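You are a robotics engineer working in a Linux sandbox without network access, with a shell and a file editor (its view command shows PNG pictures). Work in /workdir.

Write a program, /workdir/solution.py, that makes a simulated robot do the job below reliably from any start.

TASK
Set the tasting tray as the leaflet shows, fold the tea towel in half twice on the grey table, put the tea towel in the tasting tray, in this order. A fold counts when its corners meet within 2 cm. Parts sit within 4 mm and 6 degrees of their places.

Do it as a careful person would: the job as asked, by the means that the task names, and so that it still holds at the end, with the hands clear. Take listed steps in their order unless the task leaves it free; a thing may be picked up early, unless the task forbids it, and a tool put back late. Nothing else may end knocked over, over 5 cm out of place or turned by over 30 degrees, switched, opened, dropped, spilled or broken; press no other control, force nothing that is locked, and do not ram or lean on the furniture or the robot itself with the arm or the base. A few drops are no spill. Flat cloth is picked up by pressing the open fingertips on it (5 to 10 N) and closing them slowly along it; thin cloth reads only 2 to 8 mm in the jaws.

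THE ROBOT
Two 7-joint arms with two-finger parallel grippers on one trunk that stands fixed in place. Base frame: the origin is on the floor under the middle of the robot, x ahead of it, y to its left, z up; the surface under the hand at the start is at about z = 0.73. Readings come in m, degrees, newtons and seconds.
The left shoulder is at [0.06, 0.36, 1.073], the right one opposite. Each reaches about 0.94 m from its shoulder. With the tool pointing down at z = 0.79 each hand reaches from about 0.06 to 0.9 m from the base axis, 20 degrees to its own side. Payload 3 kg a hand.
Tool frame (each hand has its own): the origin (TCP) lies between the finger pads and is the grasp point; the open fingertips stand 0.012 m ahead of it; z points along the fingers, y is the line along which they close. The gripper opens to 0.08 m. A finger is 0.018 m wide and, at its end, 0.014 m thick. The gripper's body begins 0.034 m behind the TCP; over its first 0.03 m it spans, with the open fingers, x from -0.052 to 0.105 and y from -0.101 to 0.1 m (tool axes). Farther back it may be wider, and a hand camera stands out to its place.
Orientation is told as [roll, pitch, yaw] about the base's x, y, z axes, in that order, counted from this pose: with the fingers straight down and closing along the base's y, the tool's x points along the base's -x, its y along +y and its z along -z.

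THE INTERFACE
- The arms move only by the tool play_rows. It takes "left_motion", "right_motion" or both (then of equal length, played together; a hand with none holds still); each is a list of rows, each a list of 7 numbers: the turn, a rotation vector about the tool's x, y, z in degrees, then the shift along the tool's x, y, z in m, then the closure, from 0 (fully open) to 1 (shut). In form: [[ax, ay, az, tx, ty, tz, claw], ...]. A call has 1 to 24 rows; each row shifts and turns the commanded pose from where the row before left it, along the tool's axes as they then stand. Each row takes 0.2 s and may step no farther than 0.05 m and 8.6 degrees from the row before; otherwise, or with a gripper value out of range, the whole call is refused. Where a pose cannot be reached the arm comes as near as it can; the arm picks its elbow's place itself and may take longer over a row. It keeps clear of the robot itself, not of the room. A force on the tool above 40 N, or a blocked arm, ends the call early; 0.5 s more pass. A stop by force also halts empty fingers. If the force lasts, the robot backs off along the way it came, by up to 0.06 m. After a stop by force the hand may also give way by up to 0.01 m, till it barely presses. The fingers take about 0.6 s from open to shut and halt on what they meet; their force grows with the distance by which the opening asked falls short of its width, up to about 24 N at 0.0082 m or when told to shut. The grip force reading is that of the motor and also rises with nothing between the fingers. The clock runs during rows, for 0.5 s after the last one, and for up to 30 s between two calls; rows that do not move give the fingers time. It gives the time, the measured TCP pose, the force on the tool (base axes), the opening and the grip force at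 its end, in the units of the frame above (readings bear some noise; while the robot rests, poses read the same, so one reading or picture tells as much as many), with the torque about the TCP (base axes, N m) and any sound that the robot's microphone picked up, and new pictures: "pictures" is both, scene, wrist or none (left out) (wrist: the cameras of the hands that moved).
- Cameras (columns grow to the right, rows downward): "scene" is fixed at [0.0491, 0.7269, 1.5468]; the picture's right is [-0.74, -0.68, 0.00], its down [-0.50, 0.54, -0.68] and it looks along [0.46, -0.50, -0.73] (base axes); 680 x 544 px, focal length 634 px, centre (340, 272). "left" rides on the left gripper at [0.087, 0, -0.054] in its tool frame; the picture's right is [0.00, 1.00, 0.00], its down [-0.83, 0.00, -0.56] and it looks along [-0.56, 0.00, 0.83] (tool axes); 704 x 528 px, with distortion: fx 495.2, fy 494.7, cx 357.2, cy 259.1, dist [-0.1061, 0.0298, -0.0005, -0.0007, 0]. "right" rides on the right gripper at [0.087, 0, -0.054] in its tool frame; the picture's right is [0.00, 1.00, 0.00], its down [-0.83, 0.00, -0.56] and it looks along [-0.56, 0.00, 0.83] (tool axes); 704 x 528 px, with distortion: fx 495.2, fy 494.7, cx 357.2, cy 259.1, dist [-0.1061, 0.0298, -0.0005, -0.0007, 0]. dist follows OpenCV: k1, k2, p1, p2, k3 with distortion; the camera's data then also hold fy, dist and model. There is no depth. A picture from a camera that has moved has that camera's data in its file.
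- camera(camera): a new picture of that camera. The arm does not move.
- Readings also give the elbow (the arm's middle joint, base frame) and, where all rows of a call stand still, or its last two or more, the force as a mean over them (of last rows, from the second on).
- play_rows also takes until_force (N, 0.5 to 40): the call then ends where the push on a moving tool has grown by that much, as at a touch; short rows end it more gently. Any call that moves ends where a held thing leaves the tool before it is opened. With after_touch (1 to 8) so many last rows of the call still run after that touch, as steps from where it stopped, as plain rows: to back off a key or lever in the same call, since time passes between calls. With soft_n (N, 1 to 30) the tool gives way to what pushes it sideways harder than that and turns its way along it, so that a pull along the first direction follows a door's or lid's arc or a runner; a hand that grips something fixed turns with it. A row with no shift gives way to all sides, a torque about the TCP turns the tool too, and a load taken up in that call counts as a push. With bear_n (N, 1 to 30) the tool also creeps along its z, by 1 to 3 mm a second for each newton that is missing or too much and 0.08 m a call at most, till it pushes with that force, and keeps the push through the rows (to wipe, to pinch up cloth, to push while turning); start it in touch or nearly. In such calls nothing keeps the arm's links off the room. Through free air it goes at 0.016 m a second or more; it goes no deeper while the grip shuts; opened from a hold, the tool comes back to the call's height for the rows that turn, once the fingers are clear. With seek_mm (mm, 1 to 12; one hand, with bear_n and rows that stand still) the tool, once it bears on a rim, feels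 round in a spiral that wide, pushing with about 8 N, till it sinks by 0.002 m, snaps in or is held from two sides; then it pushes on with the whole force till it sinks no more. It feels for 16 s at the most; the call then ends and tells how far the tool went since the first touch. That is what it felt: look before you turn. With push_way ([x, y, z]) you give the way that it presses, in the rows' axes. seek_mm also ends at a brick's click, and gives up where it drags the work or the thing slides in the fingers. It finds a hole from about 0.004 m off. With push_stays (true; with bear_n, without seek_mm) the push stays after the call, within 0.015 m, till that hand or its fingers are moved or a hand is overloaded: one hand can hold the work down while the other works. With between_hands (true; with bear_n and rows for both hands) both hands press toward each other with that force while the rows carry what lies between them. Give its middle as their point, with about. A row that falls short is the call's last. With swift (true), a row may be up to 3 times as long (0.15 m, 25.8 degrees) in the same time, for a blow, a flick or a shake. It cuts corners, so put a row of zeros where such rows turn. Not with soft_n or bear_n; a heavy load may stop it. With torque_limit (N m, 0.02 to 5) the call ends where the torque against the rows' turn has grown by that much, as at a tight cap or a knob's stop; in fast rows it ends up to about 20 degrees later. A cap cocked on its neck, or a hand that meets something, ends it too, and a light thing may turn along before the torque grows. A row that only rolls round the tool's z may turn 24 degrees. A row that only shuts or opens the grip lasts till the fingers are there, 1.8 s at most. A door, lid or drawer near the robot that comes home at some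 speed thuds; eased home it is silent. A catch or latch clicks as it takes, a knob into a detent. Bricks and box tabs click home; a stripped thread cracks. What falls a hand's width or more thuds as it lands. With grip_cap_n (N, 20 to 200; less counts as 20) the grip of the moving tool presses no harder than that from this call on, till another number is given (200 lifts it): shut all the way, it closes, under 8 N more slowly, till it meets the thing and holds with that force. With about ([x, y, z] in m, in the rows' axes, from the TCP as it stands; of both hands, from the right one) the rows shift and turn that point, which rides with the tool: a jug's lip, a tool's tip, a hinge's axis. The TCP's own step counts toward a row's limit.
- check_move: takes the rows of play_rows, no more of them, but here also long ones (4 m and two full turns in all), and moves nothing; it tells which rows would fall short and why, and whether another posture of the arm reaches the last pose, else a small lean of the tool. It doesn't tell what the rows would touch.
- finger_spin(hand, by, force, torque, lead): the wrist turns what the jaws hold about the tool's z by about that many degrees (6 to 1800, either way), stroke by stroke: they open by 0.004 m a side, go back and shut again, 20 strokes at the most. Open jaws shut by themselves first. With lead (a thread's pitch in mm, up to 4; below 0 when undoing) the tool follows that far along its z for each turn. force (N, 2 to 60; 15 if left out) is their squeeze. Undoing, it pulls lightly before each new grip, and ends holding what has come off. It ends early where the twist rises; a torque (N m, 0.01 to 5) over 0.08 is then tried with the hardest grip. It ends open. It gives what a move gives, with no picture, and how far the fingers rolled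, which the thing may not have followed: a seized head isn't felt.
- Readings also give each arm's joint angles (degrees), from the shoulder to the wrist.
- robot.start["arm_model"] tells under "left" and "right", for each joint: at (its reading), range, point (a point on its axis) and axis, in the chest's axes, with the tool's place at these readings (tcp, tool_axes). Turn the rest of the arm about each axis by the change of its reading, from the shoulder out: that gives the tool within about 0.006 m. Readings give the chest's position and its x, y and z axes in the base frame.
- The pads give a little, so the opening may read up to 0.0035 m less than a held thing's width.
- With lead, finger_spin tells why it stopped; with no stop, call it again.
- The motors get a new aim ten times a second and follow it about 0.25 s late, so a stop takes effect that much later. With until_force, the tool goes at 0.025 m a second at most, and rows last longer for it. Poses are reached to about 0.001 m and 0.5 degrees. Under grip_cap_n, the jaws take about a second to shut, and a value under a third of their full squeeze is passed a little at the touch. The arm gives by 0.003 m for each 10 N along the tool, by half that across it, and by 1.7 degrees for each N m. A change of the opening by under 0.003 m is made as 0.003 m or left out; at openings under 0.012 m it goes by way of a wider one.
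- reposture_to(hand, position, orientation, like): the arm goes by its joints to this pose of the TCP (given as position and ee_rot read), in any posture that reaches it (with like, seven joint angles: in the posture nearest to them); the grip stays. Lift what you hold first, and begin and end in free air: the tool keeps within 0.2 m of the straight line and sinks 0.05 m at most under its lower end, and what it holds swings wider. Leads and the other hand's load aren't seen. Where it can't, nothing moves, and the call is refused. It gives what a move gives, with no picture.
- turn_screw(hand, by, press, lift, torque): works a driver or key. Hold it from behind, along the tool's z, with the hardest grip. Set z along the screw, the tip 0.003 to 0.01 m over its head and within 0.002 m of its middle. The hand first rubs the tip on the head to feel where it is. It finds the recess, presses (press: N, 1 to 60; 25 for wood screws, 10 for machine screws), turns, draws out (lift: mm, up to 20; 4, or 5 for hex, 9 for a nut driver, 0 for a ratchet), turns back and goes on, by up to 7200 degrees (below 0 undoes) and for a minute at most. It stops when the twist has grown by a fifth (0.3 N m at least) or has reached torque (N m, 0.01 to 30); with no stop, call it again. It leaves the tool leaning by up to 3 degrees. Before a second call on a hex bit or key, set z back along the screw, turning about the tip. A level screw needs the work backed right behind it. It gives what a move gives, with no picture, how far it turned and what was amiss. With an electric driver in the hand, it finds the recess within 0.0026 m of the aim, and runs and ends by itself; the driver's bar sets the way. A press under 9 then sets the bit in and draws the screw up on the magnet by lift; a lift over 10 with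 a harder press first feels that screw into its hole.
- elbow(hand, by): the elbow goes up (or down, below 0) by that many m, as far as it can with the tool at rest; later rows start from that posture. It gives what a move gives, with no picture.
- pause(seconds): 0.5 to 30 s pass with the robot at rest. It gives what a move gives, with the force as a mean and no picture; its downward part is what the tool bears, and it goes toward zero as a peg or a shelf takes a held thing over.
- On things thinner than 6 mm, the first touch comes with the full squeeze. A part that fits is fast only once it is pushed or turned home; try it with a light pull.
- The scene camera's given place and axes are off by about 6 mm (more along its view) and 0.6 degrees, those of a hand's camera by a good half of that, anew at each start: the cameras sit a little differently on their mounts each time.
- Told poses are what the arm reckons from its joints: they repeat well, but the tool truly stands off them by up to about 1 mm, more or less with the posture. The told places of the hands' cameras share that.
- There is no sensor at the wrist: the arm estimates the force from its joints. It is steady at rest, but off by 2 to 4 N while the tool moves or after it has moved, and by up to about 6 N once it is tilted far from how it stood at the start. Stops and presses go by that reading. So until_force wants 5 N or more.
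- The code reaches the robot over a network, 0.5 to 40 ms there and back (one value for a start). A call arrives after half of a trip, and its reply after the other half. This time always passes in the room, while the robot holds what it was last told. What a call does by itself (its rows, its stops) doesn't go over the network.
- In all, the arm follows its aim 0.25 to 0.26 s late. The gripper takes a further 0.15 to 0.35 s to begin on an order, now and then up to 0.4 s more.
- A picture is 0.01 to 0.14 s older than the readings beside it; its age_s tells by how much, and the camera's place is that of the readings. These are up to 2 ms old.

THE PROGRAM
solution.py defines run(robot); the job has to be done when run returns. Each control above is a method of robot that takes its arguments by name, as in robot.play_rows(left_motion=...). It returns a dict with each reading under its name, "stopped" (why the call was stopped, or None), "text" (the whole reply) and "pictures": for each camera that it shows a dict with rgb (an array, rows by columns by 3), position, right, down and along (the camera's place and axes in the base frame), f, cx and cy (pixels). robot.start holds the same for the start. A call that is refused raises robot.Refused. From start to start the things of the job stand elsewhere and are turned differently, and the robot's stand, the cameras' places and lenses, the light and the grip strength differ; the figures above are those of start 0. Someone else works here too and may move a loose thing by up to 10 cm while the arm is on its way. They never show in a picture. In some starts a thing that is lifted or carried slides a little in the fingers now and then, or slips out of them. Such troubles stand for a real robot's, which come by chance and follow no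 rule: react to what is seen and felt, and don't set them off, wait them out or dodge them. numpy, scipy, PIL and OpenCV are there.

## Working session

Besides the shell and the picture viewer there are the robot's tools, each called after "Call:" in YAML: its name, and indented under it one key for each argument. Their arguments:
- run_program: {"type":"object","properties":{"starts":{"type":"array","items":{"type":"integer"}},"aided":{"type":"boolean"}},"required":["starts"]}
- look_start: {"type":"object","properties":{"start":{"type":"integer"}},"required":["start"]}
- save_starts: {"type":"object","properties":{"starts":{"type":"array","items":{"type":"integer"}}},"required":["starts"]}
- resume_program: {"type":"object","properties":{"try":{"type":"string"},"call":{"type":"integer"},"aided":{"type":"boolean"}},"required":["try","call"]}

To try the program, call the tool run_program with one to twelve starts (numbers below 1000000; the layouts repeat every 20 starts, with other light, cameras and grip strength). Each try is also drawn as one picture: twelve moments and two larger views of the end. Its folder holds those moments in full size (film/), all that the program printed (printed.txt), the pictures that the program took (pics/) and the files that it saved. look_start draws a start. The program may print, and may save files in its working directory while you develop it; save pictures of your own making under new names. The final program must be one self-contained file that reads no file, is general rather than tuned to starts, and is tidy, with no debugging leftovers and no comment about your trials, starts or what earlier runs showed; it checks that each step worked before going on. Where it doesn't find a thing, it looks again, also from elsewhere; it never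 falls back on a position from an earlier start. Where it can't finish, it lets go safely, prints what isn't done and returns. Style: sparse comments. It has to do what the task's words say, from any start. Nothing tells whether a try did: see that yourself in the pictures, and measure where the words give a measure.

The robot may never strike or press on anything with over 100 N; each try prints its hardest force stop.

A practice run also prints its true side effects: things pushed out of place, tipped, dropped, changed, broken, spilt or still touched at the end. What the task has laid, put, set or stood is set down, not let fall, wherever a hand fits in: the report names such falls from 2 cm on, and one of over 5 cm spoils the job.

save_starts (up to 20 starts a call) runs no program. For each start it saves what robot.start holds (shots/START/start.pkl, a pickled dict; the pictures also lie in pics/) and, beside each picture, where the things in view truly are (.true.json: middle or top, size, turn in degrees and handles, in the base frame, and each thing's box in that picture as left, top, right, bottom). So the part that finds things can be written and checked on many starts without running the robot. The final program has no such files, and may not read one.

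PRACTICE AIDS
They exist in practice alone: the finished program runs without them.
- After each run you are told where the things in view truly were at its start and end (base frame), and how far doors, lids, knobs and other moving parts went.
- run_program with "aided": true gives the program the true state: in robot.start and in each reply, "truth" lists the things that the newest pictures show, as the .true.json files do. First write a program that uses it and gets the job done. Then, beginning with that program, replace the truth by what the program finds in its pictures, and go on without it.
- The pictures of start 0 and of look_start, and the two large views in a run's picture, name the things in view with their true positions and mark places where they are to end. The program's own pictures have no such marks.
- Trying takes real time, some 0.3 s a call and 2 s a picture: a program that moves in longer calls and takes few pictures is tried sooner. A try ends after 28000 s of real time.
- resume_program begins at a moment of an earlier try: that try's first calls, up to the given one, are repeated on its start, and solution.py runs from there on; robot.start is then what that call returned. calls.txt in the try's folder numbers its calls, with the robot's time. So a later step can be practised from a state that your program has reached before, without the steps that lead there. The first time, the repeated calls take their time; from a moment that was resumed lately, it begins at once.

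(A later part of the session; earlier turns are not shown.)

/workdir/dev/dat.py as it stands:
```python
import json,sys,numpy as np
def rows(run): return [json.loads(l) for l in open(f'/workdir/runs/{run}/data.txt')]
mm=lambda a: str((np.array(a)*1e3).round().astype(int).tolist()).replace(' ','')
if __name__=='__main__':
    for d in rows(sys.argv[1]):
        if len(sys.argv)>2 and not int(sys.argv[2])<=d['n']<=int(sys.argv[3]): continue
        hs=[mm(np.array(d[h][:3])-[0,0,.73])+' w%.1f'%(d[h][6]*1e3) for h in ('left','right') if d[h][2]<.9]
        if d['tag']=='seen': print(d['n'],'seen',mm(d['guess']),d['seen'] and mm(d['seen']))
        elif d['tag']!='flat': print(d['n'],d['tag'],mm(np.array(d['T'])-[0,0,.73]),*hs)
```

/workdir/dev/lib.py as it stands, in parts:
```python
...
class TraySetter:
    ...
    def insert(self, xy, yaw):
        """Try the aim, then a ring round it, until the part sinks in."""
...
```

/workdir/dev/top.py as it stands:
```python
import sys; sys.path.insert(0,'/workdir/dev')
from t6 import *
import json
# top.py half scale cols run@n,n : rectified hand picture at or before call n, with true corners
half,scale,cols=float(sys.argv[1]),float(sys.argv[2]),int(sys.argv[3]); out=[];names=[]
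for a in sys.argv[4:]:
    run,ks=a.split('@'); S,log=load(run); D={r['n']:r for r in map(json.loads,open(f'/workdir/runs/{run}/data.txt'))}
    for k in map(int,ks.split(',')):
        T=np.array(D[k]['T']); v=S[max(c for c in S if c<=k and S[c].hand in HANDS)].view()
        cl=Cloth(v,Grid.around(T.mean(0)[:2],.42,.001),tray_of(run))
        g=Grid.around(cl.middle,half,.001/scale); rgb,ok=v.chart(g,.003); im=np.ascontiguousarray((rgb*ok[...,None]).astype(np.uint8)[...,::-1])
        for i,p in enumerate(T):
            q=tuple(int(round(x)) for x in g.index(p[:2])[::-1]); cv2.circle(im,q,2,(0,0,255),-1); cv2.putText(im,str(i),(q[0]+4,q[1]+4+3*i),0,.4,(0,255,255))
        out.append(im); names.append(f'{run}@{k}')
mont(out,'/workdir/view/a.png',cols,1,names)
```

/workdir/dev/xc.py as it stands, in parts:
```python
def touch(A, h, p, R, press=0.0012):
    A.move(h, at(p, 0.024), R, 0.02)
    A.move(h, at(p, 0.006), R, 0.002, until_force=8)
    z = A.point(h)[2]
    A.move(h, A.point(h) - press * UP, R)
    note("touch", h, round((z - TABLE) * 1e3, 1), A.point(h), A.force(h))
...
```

Call:
run_program:
  starts: [3,9,11,13,16,17]
  aided: true

```text
start 3: the program ran to its end; ended at 689 s after 432 calls; force stops 2, the hardest at 40 N; side effects: tea towel is still touched; picture: runs/064_start3/film.png
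truly, at the start (base frame, m): tasting cup middle [0.478, -0.13, 0.763], turned -100.0 degrees; infuser basket middle [0.587, -0.091, 0.757], turned 41.0 degrees; cup lid middle [0.709, 0.056, 0.743], turned 77.0 degrees; sand timer middle [0.71, -0.126, 0.772], turned -134.0 degrees; leaf caddy middle [0.485, -0.044, 0.753], turned -141.0 degrees; caddy lid middle [0.51, 0.06, 0.742], turned -75.0 degrees; tea towel middle [0.586, 0.281, 0.752], its own corners [[0.465, 0.27, 0.732], [0.576, 0.24, 0.731], [0.716, 0.368, 0.732], [0.685, 0.277, 0.766]], 19% lying open; grey table top [0.68, 0.015, 0.73], turned -90.0 degrees; tasting tray top [0.643, -0.315, 0.736], turned -90.0 degrees; tasting tray middle [0.595, -0.315, 0.744], turned -90.0 degrees; tasting tray leaflet middle [0.868, 0.018, 0.863], turned -90.0 degrees
truly, at the end (base frame, m): tasting cup middle [0.457, -0.248, 0.769], turned -120.0 degrees; infuser basket middle [0.457, -0.248, 0.787], turned 40.0 degrees; cup lid middle [0.457, -0.247, 0.821], turned 77.0 degrees; sand timer middle [0.458, -0.323, 0.778], turned -55.0 degrees; leaf caddy middle [0.458, -0.388, 0.759], turned 168.0 degrees; caddy lid middle [0.457, -0.388, 0.787], turned -6.0 degrees; tea towel middle [0.507, 0.357, 0.758], its own corners [[0.615, 0.264, 0.808], [0.454, 0.264, 0.734], [0.541, 0.542, 0.734], [0.577, 0.41, 0.743]], 27% lying open; grey table top [0.68, 0.015, 0.73], turned -90.0 degrees; tasting tray top [0.643, -0.315, 0.736], turned -90.0 degrees; tasting tray leaflet middle [0.868, 0.018, 0.863], turned -90.0 degrees; tasting tray middle [0.595, -0.315, 0.744], turned -90.0 degrees

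start 9: the program ran to its end; ended at 678 s after 437 calls; force stops 0; side effects: none; picture: runs/064_start9/film.png
truly, at the start (base frame, m): tasting cup middle [0.57, -0.104, 0.763], turned 75.0 degrees; infuser basket middle [0.368, -0.138, 0.757], turned -12.0 degrees; cup lid middle [0.446, 0.068, 0.743], turned 147.0 degrees; sand timer middle [0.343, -0.036, 0.772], turned -84.0 degrees; leaf caddy middle [0.499, -0.022, 0.753], turned -93.0 degrees; caddy lid middle [0.552, 0.068, 0.742], turned -178.0 degrees; tea towel middle [0.487, 0.257, 0.752], its own corners [[0.349, 0.224, 0.731], [0.447, 0.19, 0.731], [0.59, 0.345, 0.731], [0.565, 0.367, 0.731]], 20% lying open; grey table top [0.58, 0.015, 0.73], turned -90.0 degrees; tasting tray top [0.543, -0.315, 0.736], turned -90.0 degrees; tasting tray middle [0.495, -0.315, 0.744], turned -90.0 degrees; tasting tray leaflet middle [0.774, 0.026, 0.863], turned -91.0 degrees
truly, at the end (base frame, m): tasting cup middle [0.358, -0.25, 0.769], turned 75.0 degrees; leaf caddy middle [0.358, -0.388, 0.759], turned -142.0 degrees; caddy lid middle [0.358, -0.388, 0.787], turned 159.0 degrees; tea towel middle [0.403, 0.072, 0.742], its own corners [[0.365, 0.269, 0.731], [0.449, 0.178, 0.742], [0.315, -0.153, 0.732], [0.52, -0.032, 0.737]], 36% lying open; grey table top [0.58, 0.015, 0.73], turned -90.0 degrees; tasting tray middle [0.495, -0.315, 0.744], turned -90.0 degrees; tasting tray leaflet middle [0.774, 0.026, 0.863], turned -91.0 degrees

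start 11: the program ran to its end; ended at 554 s after 373 calls; force stops 1, the hardest at 40 N; side effects: none; picture: runs/064_start11/film.png
truly, at the start (base frame, m): tasting cup middle [0.281, -0.102, 0.763], turned -152.0 degrees; infuser basket middle [0.488, -0.138, 0.757], turned 121.0 degrees; cup lid middle [0.531, 0.077, 0.743], turned -125.0 degrees; sand timer middle [0.563, -0.105, 0.772], turned -10.0 degrees; leaf caddy middle [0.389, -0.101, 0.753], turned -117.0 degrees; caddy lid middle [0.45, -0.015, 0.742], turned 41.0 degrees; tea towel middle [0.442, 0.195, 0.749], its own corners [[0.313, 0.163, 0.731], [0.407, 0.144, 0.731], [0.556, 0.292, 0.731], [0.484, 0.206, 0.755]], 19% lying open; grey table top [0.53, 0.015, 0.73], turned -90.0 degrees; tasting tray top [0.493, -0.315, 0.736], turned -90.0 degrees; tasting tray middle [0.445, -0.315, 0.744], turned -90.0 degrees; tasting tray leaflet middle [0.72, 0.02, 0.863], turned -91.0 degrees
truly, at the end (base frame, m): tea towel middle [0.391, 0.083, 0.741], its own corners [[0.499, -0.06, 0.732], [0.307, -0.136, 0.751], [0.513, 0.208, 0.731], [0.324, 0.301, 0.731]], 47% lying open; grey table top [0.53, 0.015, 0.73], turned -90.0 degrees; tasting tray middle [0.444, -0.315, 0.744], turned -90.0 degrees; tasting tray leaflet middle [0.72, 0.02, 0.863], turned -91.0 degrees

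start 13: the program ran to its end; ended at 697 s after 438 calls; force stops 1, the hardest at 40 N; side effects: none; picture: runs/064_start13/film.png
truly, at the start (base frame, m): tasting cup middle [0.458, -0.245, 0.763], turned -105.0 degrees; infuser basket middle [0.634, -0.314, 0.757], turned -176.0 degrees; cup lid middle [0.48, -0.127, 0.743], turned 46.0 degrees; sand timer middle [0.566, -0.193, 0.772], turned -79.0 degrees; leaf caddy middle [0.663, -0.226, 0.753], turned -167.0 degrees; caddy lid middle [0.694, -0.091, 0.742], turned 133.0 degrees; tea towel middle [0.547, 0.088, 0.75], its own corners [[0.422, 0.097, 0.731], [0.505, 0.045, 0.731], [0.7, 0.125, 0.731], [0.571, 0.022, 0.735]], 19% lying open; grey table top [0.68, -0.135, 0.73], turned -90.0 degrees; tasting tray top [0.643, -0.465, 0.736], turned -90.0 degrees; tasting tray middle [0.595, -0.465, 0.744], turned -90.0 degrees
truly, at the end (base frame, m): tasting cup middle [0.458, -0.398, 0.769], turned -106.0 degrees; infuser basket middle [0.458, -0.397, 0.787], turned 179.0 degrees; cup lid middle [0.458, -0.397, 0.821], turned 46.0 degrees; sand timer middle [0.458, -0.474, 0.778], turned -159.0 degrees; leaf caddy middle [0.458, -0.536, 0.759], turned 144.0 degrees; caddy lid middle [0.457, -0.536, 0.787], turned -147.0 degrees; tea towel middle [0.547, 0.235, 0.747], its own corners [[0.523, 0.019, 0.735], [0.542, 0.15, 0.731], [0.54, 0.407, 0.71], [0.502, 0.295, 0.733]], 28% lying open; grey table top [0.68, -0.135, 0.73], turned -90.0 degrees; tasting tray top [0.643, -0.465, 0.736], turned -90.0 degrees; tasting tray leaflet middle [0.874, -0.135, 0.863], turned -90.0 degrees; tasting tray middle [0.595, -0.465, 0.744], turned -90.0 degrees

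start 16: the program ran to its end; ended at 687 s after 466 calls; force stops 0; side effects: none; picture: runs/064_start16/film.png
truly, at the start (base frame, m): tasting cup middle [0.611, -0.022, 0.763], turned -112.0 degrees; infuser basket middle [0.639, -0.155, 0.757], turned 88.0 degrees; cup lid middle [0.737, -0.21, 0.743], turned 174.0 degrees; sand timer middle [0.731, -0.034, 0.772], turned 45.0 degrees; leaf caddy middle [0.529, -0.06, 0.753], turned -123.0 degrees; caddy lid middle [0.523, -0.197, 0.742], turned 136.0 degrees; tea towel middle [0.662, 0.213, 0.751], its own corners [[0.523, 0.188, 0.748], [0.612, 0.166, 0.731], [0.805, 0.265, 0.731], [0.673, 0.159, 0.755]], 22% lying open; grey table top [0.78, -0.035, 0.73], turned -90.0 degrees; tasting tray top [0.743, -0.365, 0.736], turned -90.0 degrees; tasting tray middle [0.695, -0.365, 0.744], turned -90.0 degrees
truly, at the end (base frame, m): tasting cup middle [0.558, -0.299, 0.769], turned -112.0 degrees; infuser basket middle [0.557, -0.299, 0.787], turned 137.0 degrees; cup lid middle [0.558, -0.299, 0.821], turned -126.0 degrees; sand timer middle [0.559, -0.373, 0.778], turned -35.0 degrees; leaf caddy middle [0.558, -0.437, 0.759], turned -173.0 degrees; caddy lid middle [0.558, -0.437, 0.787], turned -125.0 degrees; tea towel middle [0.618, 0.337, 0.746], its own corners [[0.591, 0.146, 0.742], [0.601, 0.173, 0.754], [0.622, 0.418, 0.733], [0.601, 0.389, 0.731]], 23% lying open; grey table top [0.78, -0.035, 0.73], turned -90.0 degrees; tasting tray top [0.743, -0.365, 0.736], turned -90.0 degrees; tasting tray leaflet middle [0.979, -0.026, 0.863], turned -90.0 degrees; tasting tray middle [0.695, -0.365, 0.744], turned -90.0 degrees

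start 17: the program ran to its end; ended at 372 s after 287 calls; force stops 0; side effects: none; picture: runs/064_start17/film.png
truly, at the start (base frame, m): tasting cup middle [0.728, -0.27, 0.763], turned 113.0 degrees; infuser basket middle [0.469, -0.266, 0.757], turned -10.0 degrees; cup lid middle [0.725, -0.087, 0.743], turned -25.0 degrees; sand timer middle [0.573, -0.185, 0.772], turned -70.0 degrees; leaf caddy middle [0.747, -0.176, 0.753], turned 86.0 degrees; caddy lid middle [0.641, -0.157, 0.742], turned 106.0 degrees; tea towel middle [0.658, 0.12, 0.751], its own corners [[0.522, 0.078, 0.731], [0.619, 0.044, 0.731], [0.758, 0.236, 0.731], [0.691, 0.115, 0.773]], 19% lying open; grey table top [0.73, -0.135, 0.73], turned -90.0 degrees; tasting tray top [0.693, -0.465, 0.736], turned -90.0 degrees; tasting tray middle [0.645, -0.465, 0.744], turned -90.0 degrees
truly, at the end (base frame, m): tasting cup middle [0.508, -0.399, 0.769], turned 113.0 degrees; infuser basket middle [0.508, -0.399, 0.787], turned -6.0 degrees; cup lid middle [0.508, -0.399, 0.821], turned 5.0 degrees; sand timer middle [0.509, -0.472, 0.778], turned -150.0 degrees; leaf caddy middle [0.749, -0.216, 0.75], turned 10.0 degrees; caddy lid middle [0.641, -0.157, 0.742], turned 106.0 degrees; tea towel middle [0.658, 0.12, 0.751], its own corners [[0.522, 0.078, 0.731], [0.619, 0.044, 0.731], [0.758, 0.236, 0.731], [0.691, 0.115, 0.773]], 19% lying open; grey table top [0.73, -0.135, 0.73], turned -90.0 degrees; tasting tray top [0.693, -0.465, 0.736], turned -90.0 degrees; tasting tray middle [0.645, -0.465, 0.744], turned -90.0 degrees
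```

```bash
cd /workdir; for s in 3 9 11 13 16 17; do echo "== $s"; sed -n '/TRAYDONE/,$p' runs/064_start$s/log.txt | grep "LOOK\|TROUBLE\|GAVE\|CYCLE\|pinched" | cut -c6-150; done
```

```text
== 3
 223 #187 LOOK 0 area 0.0248 True [275.  79. 250.  59.] rag 39 T[[465,270,2],[576,240,1],[716,368,2],[685,277,36]] o0.19 S269/269
 238 #194   pinched [0.0059]
 274 #214   pinched [0.0026]
 312 #232   pinched [0.003]
 341 #249   pinched [0.0036]
 379 #267   pinched [0.004]
 408 #284   pinched [0.003]
 439 #299   pinched [0.0073]
 468 #310 LOOK 0 area 0.0392 True [194. 326.  60. 434.] rag 36 T[[460,-124,1],[515,-39,1],[412,279,1],[564,166,13]] o0.31 S406/406
 481 #317   pinched [0.0109]
 516 #338   pinched [0.0036]
 550 #356   pinched [0.0076]
 584 #373   pinched [0.0053]
 616 #391   pinched [0.0033]
 650 #409   pinched [0.004]
 686 #430   pinched [0.003]
 686 #430 TROUBLE the towel does not hang out
== 9
 217 #192 LOOK 0 area 0.0260 True [117. 283.  48. 262.] rag 24 T[[349,224,1],[447,190,1],[590,345,1],[565,367,1]] o0.20 S270/270
 231 #199   pinched [0.0042]
 263 #219   pinched [0.0022]
 299 #237   pinched [0.0042]
 328 #254   pinched [0.0025]
 371 #276   pinched [0.005]
 404 #293   pinched [0.0028]
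 433 #308   pinched [0.0028]
 454 #318 LOOK 0 area 0.0455 True [191. 283. 134. 417.] rag 37 T[[369,-108,1],[383,-81,40],[358,275,1],[521,189,1]] o0.35 S383/383
 470 #325   pinched [0.0062]
 500 #345   pinched [0.0022]
 533 #363   pinched [0.0025]
 566 #380   pinched [0.0031]
 603 #398   pinched [0.0031]
 633 #415   pinched [0.0031]
 663 #430   pinched [0.0028]
== 11
 212 #181 LOOK 0 area 0.0245 True [295.  96. 254.  41.] rag 50 T[[313,163,1],[407,144,1],[556,292,1],[484,206,25]] o0.19 S275/275
 224 #188   pinched [0.0077]
 247 #202 TROUBLE the towel's tail was not seen
 249 #204 LOOK 0 area 0.0258 True [ 67. 242.  96. 234.] rag 45 T[[428,-61,17],[463,-164,13],[433,22,2],[456,32,1]] o0.19 S196/196
 262 #211   pinched [0.0037]
 297 #231   pinched [0.0048]
 329 #249   pinched [0.0]
 329 #249 TROUBLE the towel is not in the fingers
 334 #253 LOOK 0 area 0.0392 True [168. 256. 123. 336.] rag 24 T[[425,436,1],[446,546,1],[420,367,1],[468,162,4]] o0.29 S385/385
 348 #260   pinched [0.0044]
 383 #280   pinched [0.0024]
 415 #298   pinched [0.002]
 449 #315   pinched [0.0027]
 482 #333   pinched [0.002]
 512 #351   pinched [0.0027]
 540 #366   pinched [0.0026]
== 13
 238 #200 LOOK 0 area 0.0248 True [267. 133. 235. 115.] rag 49 T[[422,97,1],[505,45,1],[700,125,1],[571,22,5]] o0.19 S279/279
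 251 #207   pinched [0.0074]
 284 #227   pinched [0.0056]
 321 #245   pinched [0.0081]
 352 #262   pinched [0.0026]
 384 #280   pinched [0.0037]
 419 #297   pinched [0.0033]
 446 #312   pinched [0.0022]
 470 #323 LOOK 0 area 0.0485 True [213. 291. 198. 492.] rag 47 T[[419,-204,1],[565,-98,1],[389,236,1],[554,172,27]] o0.38 S441/441
 493 #331   pinched [0.0033]
 524 #348   pinched [0.003]
 558 #366   pinched [0.0022]
 593 #383   pinched [0.003]
 626 #401   pinched [0.0022]
 663 #418   pinched [0.0033]
 695 #436   pinched [0.0022]
 695 #436 TROUBLE the towel does not hang out
== 16
 233 #209 LOOK 0 area 0.0290 True [181. 103. 240. 211.] rag 47 T[[523,188,18],[612,166,1],[805,265,1],[673,159,25]] o0.22 S293/292
 245 #216   pinched [0.0054]
 276 #234   pinched [0.0046]
 316 #255   pinched [0.003]
 348 #273   pinched [0.0037]
 382 #292   pinched [0.0046]
 412 #312   pinched [0.0026]
 447 #333   pinched [0.0029]
 447 #333 TROUBLE the towel does not hang out
 452 #337 LOOK 0 area 0.0357 True [ 84. 295. 154. 322.] rag 27 T[[630,417,2],[647,393,5],[659,163,4],[698,169,1]] o0.27 S257/257
 468 #344   pinched [0.0054]
 503 #364   pinched [0.0034]
 539 #385   pinched [0.0038]
 574 #405   pinched [0.0043]
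 617 #426   pinched [0.0034]
 650 #443   pinched [0.0035]
 684 #464   pinched [0.0048]
 684 #464 TROUBLE the towel does not hang out
== 17
```

```bash
cd /workdir && cat > dev/tl.py <<'E'
import sys; sys.path.insert(0,'/workdir/dev')
from dat import *
for run in sys.argv[1:]:
    print('==',run)
    for d in rows(run):
        if d['tag'] in('hang','tail'):
            T=np.array(d['T']); L=np.array(d['left'][:3])
            if d['tag']=='hang': h=np.linalg.norm(T-L,axis=1)
            else: print(d['n'],'hang',mm(h),'tail',mm(d['length']),round(d['angle']),'to corners',mm(np.linalg.norm(T[:,:2]-d['tail'],axis=1)),'z',mm(T[:,2]-.73))
E
python3 dev/tl.py 064_start3 064_start9 064_start13 064_start16 | cut -c1-120; tail -5 runs/064_start17/log.txt | cut -c1-200
```

```text
== 064_start3
204 hang [51,77,377,321] tail 268 126 to corners [328,226,56,79] z [17,1,4,3]
207 hang [51,77,377,321] tail 269 123 to corners [329,227,57,80] z [17,1,4,3]
222 hang [408,371,103,24] tail 326 93 to corners [92,162,284,311] z [1,6,1,27]
242 hang [57,118,379,364] tail 306 96 to corners [270,274,15,69] z [8,3,20,1]
257 hang [386,323,68,158] tail 311 111 to corners [54,151,380,232] z [8,4,44,5]
277 hang [56,139,398,313] tail 321 63 to corners [315,258,3,152] z [1,1,5,4]
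292 hang [401,311,65,178] tail 353 90 to corners [51,172,418,266] z [1,1,27,1]
328 hang [57,173,409,333] tail 300 48 to corners [319,204,18,100] z [1,1,18,20]
331 hang [57,173,409,333] tail 308 42 to corners [327,212,11,103] z [1,1,18,20]
346 hang [404,290,67,154] tail 376 78 to corners [1,206,438,347] z [3,4,18,1]
366 hang [39,181,443,383] tail 364 45 to corners [422,280,9,123] z [19,1,1,1]
381 hang [410,315,58,144] tail 363 78 to corners [6,196,416,316] z [3,1,31,6]
401 hang [51,173,443,355] tail 379 27 to corners [429,244,2,153] z [4,4,7,7]
417 hang [414,322,59,165] tail 281 60 to corners [8,145,336,195] z [1,4,26,12]
420 hang [414,322,59,165] tail 283 60 to corners [6,147,338,197] z [1,4,26,12]
== 064_start9
209 hang [58,136,404,325] tail 289 93 to corners [379,274,71,126] z [42,1,1,1]
212 hang [58,136,404,325] tail 291 93 to corners [381,276,70,126] z [42,1,1,1]
227 hang [381,412,188,78] tail 340 81 to corners [156,36,350,290] z [1,7,1,9]
247 hang [165,45,360,406] tail 338 93 to corners [272,363,81,5] z [1,10,1,5]
262 hang [381,388,176,72] tail 294 87 to corners [61,87,227,307] z [1,9,1,1]
265 hang [381,388,176,72] tail 297 90 to corners [64,88,230,310] z [1,9,1,1]
286 hang [22,86,411,376] tail 356 66 to corners [353,306,2,118] z [9,8,1,7]
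301 hang [426,335,56,211] tail 353 96 to corners [30,66,404,281] z [1,11,29,1]
335 hang [418,318,54,137] tail 270 96 to corners [1,140,211,227] z [6,8,5,16]
338 hang [418,318,54,137] tail 270 96 to corners [1,139,211,227] z [6,8,5,16]
353 hang [37,199,443,360] tail 417 63 to corners [443,303,3,213] z [53,7,1,1]
373 hang [447,350,63,197] tail 341 102 to corners [11,107,412,260] z [3,7,1,1]
388 hang [56,51,392,363] tail 350 54 to corners [398,302,3,162] z [12,23,1,1]
408 hang [436,335,58,173] tail 365 84 to corners [13,124,427,303] z [8,4,1,1]
423 hang [62,129,405,355] tail 354 33 to corners [403,288,3,160] z [11,6,3,1]
== 064_start13
217 hang [80,39,365,309] tail 254 78 to corners [340,225,88,184] z [11,2,1,2]
220 hang [80,39,365,309] tail 254 102 to corners [340,225,88,184] z [11,2,1,2]
235 hang [348,327,128,109] tail 317 87 to corners [54,91,372,282] z [1,1,1,2]
255 hang [107,170,424,383] tail 354 87 to corners [398,304,38,146] z [1,1,1,1]
270 hang [408,351,33,174] tail 379 84 to corners [10,133,391,324] z [1,1,15,1]
290 hang [66,162,426,368] tail 396 78 to corners [466,303,25,143] z [1,1,3,1]
305 hang [422,352,31,144] tail 404 90 to corners [3,159,416,301] z [1,1,17,1]
341 hang [57,142,421,333] tail 381 84 to corners [462,300,31,174] z [1,2,1,1]
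356 hang [412,356,37,147] tail 346 84 to corners [2,116,374,266] z [1,1,18,1]
376 hang [60,164,448,362] tail 428 78 to corners [490,309,27,213] z [1,4,1,4]
391 hang [415,351,41,149] tail 374 87 to corners [6,132,399,311] z [1,1,12,1]
411 hang [59,207,437,359] tail 356 81 to corners [413,182,43,123] z [2,9,1,1]
426 hang [373,318,88,117] tail 327 90 to corners [3,136,392,282] z [1,1,1,3]
== 064_start16
227 hang [74,42,360,312] tail 322 60 to corners [10,98,180,192] z [1,6,3,1]
242 hang [75,28,358,349] tail 285 90 to corners [329,260,119,139] z [1,13,1,1]
245 hang [75,28,358,349] tail 287 87 to corners [331,262,120,140] z [1,13,1,1]
265 hang [374,354,141,124] tail 303 102 to corners [23,102,336,285] z [1,1,1,1]
281 hang [118,57,337,353] tail 301 99 to corners [326,292,35,22] z [4,1,7,1]
302 hang [325,322,82,71] tail 269 102 to corners [159,82,321,293] z [1,1,10,1]
305 hang [325,322,82,71] tail 270 99 to corners [158,83,322,294] z [1,1,10,1]
320 hang [109,68,396,393] tail 277 96 to corners [256,230,33,5] z [3,5,3,1]
323 hang [109,68,396,393] tail 276 99 to corners [255,229,35,3] z [3,5,3,1]
354 hang [32,47,389,375] tail 228 84 to corners [242,270,84,121] z [19,13,1,1]
357 hang [32,47,389,375] tail 226 81 to corners [240,268,88,124] z [19,13,1,1]
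372 hang [380,332,72,93] tail 238 93 to corners [12,40,220,207] z [20,21,1,1]
375 hang [380,332,72,93] tail 243 90 to corners [9,43,226,213] z [20,21,1,1]
395 hang [80,48,290,261] tail 257 84 to corners [326,292,115,142] z [1,1,1,3]
398 hang [80,48,290,261] tail 258 87 to corners [327,293,116,143] z [1,1,1,3]
413 hang [359,321,68,71] tail 285 63 to corners [4,31,237,232] z [13,15,1,1]
416 hang [359,321,68,71] tail 287 63 to corners [4,34,239,234] z [13,15,1,1]
436 hang [58,22,381,348] tail 330 84 to corners [388,360,101,150] z [7,21,1,1]
451 hang [389,348,74,99] tail 292 63 to corners [5,27,271,240] z [12,31,6,1]
454 hang [389,348,74,99] tail 293 60 to corners [4,28,272,241] z [12,31,6,1]
 394  364 #282   parts {'caddy lid': (0.95, [0.643, -0.158])}
 396  368 #284   parts {}
 396  368 #284 TROUBLE the caddy was not found {'name': 'leaf caddy', 'centre': [0.749, -0.216, 0.75], 'size': [0.039, 0.039, 0.046], 'yaw': 10.0, 'tilt': 90, 'foot_top_z': [0.725, 0.774]}
 400  372 #287 tray 0.93 Tray(row=array([ 0.50870749, -0.46623793]), yaw=0.0)
 400  372 #287 GAVE UP the caddy could not be set
```

```bash
cd /workdir && python3 dev/top.py 0.25 0.62 4 064_start3@204,222,242,277,292,310 064_start13@235,270,305,323 064_start9@227,318
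```

```text
(no output)
```

View /workdir/view/a.png

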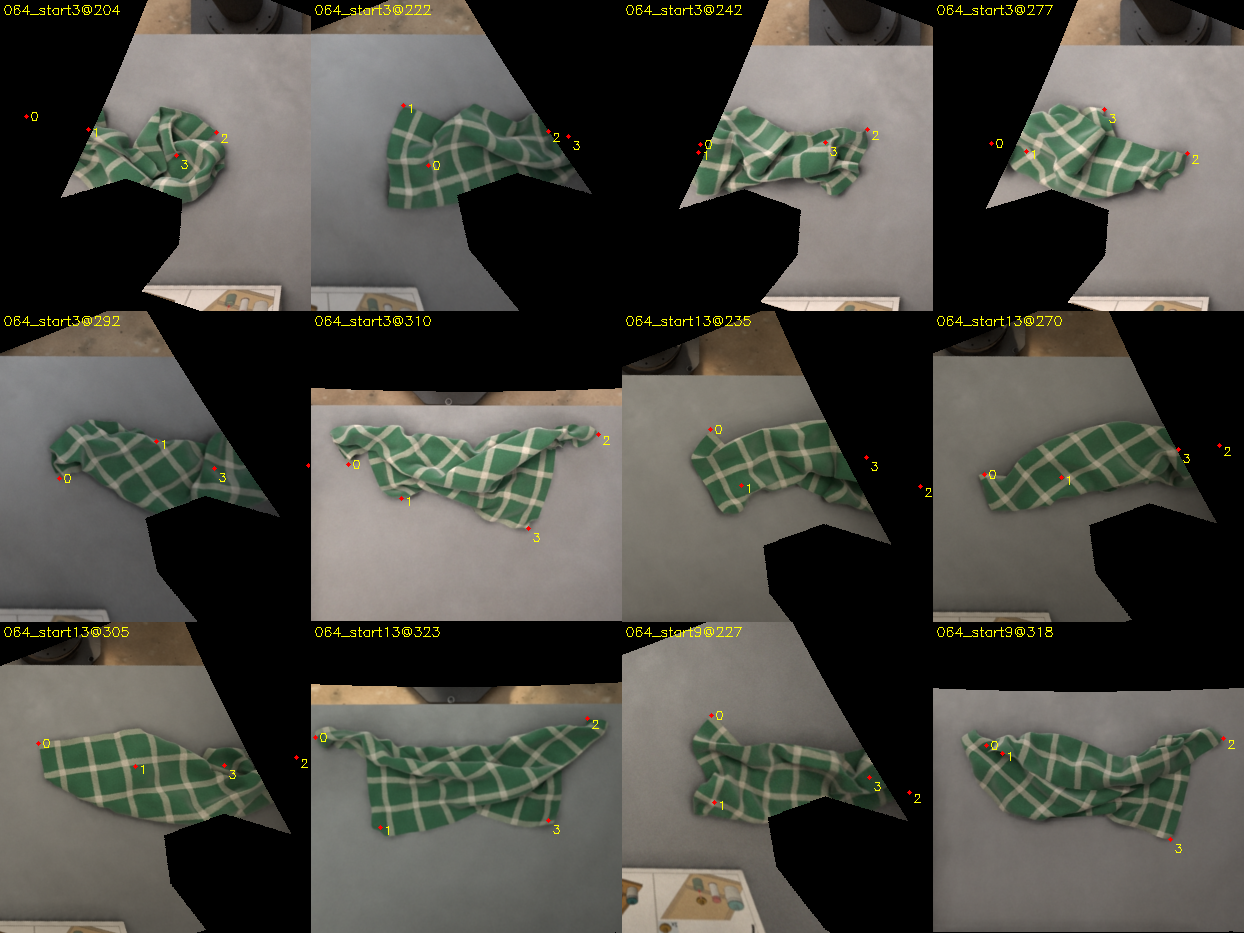

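```bash
cd /workdir
cat dev/mkstates.py | head -30; cat dev/x1.py; python3 dev/mkstates.py; head -c 3000 dev/states.py | grep -o "'0[0-9]*_start[0-9]*'" | paste -sd' '
```

```text
import pickle,glob,sys,re
out={}
for f in sorted(glob.glob('/workdir/runs/01[12]_start*/state.pkl')):
    row,yaw,near,leaf,mount,n=pickle.load(open(f,'rb'))
    run=f.split('/')[3]
    out[run]=(row.tolist(),float(yaw),tuple(map(float,near)),tuple(map(float,leaf)),{h:m.tolist() for h,m in mount.items()})
    print(run,n,row.round(3),round(near[0],3),round(leaf[0],3))
open('/workdir/dev/states.py','w').write('STATES = '+repr(out)+'''
def restore(robot, run):
    robot = Traced(robot)
    if not all(h in (robot.start.get("pictures") or {}) for h in HANDS):
        robot.start = dict(robot.start, pictures={h: robot.camera(camera=h)["pictures"][h] for h in HANDS})
    bench = Bench(robot)
    _pickle.dump(bench.arms.lens, open("lens.pkl", "wb"))
    row, yaw, bench.near_edge, bench.leaflet, mount = STATES[run]
    bench.tray, bench.seated = Tray(np.array(row), yaw), list(LEAFLET_ORDER)
    for h in HANDS:
        bench.arms.mount[h][:] = mount[h]
        note("mount", h, np.round(bench.arms.mount[h] * 1e3, 1))
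    return bench
def towel(bench, shot=True):
    if shot: bench.arms.robot.camera(camera="scene")
    t = bench.arms.robot.truth["tea towel"]
    c = np.array(t["own_corners"])
    note("  TOWEL", c.round(3).tolist(), t["lies_open"], {k: v for k, v in t.items() if k not in ("name", "own_corners", "lies_open", "corners", "box", "centre")})
    return c
''')
def run(robot):
    b = restore(robot, RUN)
    f = TowelFolder(b)
    draw_variants(np.random.default_rng(0))
    for _ in range(STEPS):
        try:
            if f.folds == 2 and not V["carry"]:
                c = f.look(); rec(f, "look", corners=c.corners()); break
            if f.step(): break
        except Trouble as t:
            note("TROUBLE", t); f.recover()
011_start0 208 [ 0.51  -0.263] 0.416 0.822
011_start15 199 [ 0.508 -0.415] 0.414 0.817
011_start17 197 [ 0.51  -0.465] 0.416 0.806
011_start2 197 [ 0.458 -0.413] 0.365 0.769
011_start7 191 [ 0.408 -0.312] 0.316 0.73
012_start1 194 [ 0.408 -0.416] 0.312 0.726
012_start10 206 [ 0.458 -0.366] 0.364 0.778
012_start13 192 [ 0.458 -0.464] 0.365 0.779
012_start14 190 [ 0.457 -0.467] 0.365 0.787
012_start3 194 [ 0.458 -0.313] 0.366 0.776
012_start8 217 [ 0.46  -0.314] 0.366 0.781
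'011_start0' '011_start15' '011_start17' '011_start2' '011_start7' '012_start1' '012_start10'
```

```bash
cd /workdir && ls && ls src dev && wc -l src/*.py
```

```text
__pycache__
bak
dev
mk
pics
rs
runs
rx
shots
show
solution.py
src
start0
view
dev:
core.py
crop.py
dat.py
dbg.py
e1.py
e2.py
e3.py
e4.py
e5.py
e6.py
ed.py
k1.py
k2.py
lib.py
load.py
m.py
mkstates.py
mont.py
pics.py
r1.py
r2.py
res.sh
show.sh
states.py
t1.py
t2.py
t3.py
t4.py
t5.py
t6.py
tl.py
top.py
vis0.py
x1.py
x2.py
xa.py
xc.py
xm.py
xn.py
xo.py
xp.py
zoom.py

src:
00_head.py
10_view.py
20_parts.py
30_arms.py
40_tray.py
50_cloth.py
60_towel.py
   75 src/00_head.py
  147 src/10_view.py
  261 src/20_parts.py
  287 src/30_arms.py
  360 src/40_tray.py
  141 src/50_cloth.py
  437 src/60_towel.py
 1708 total
```

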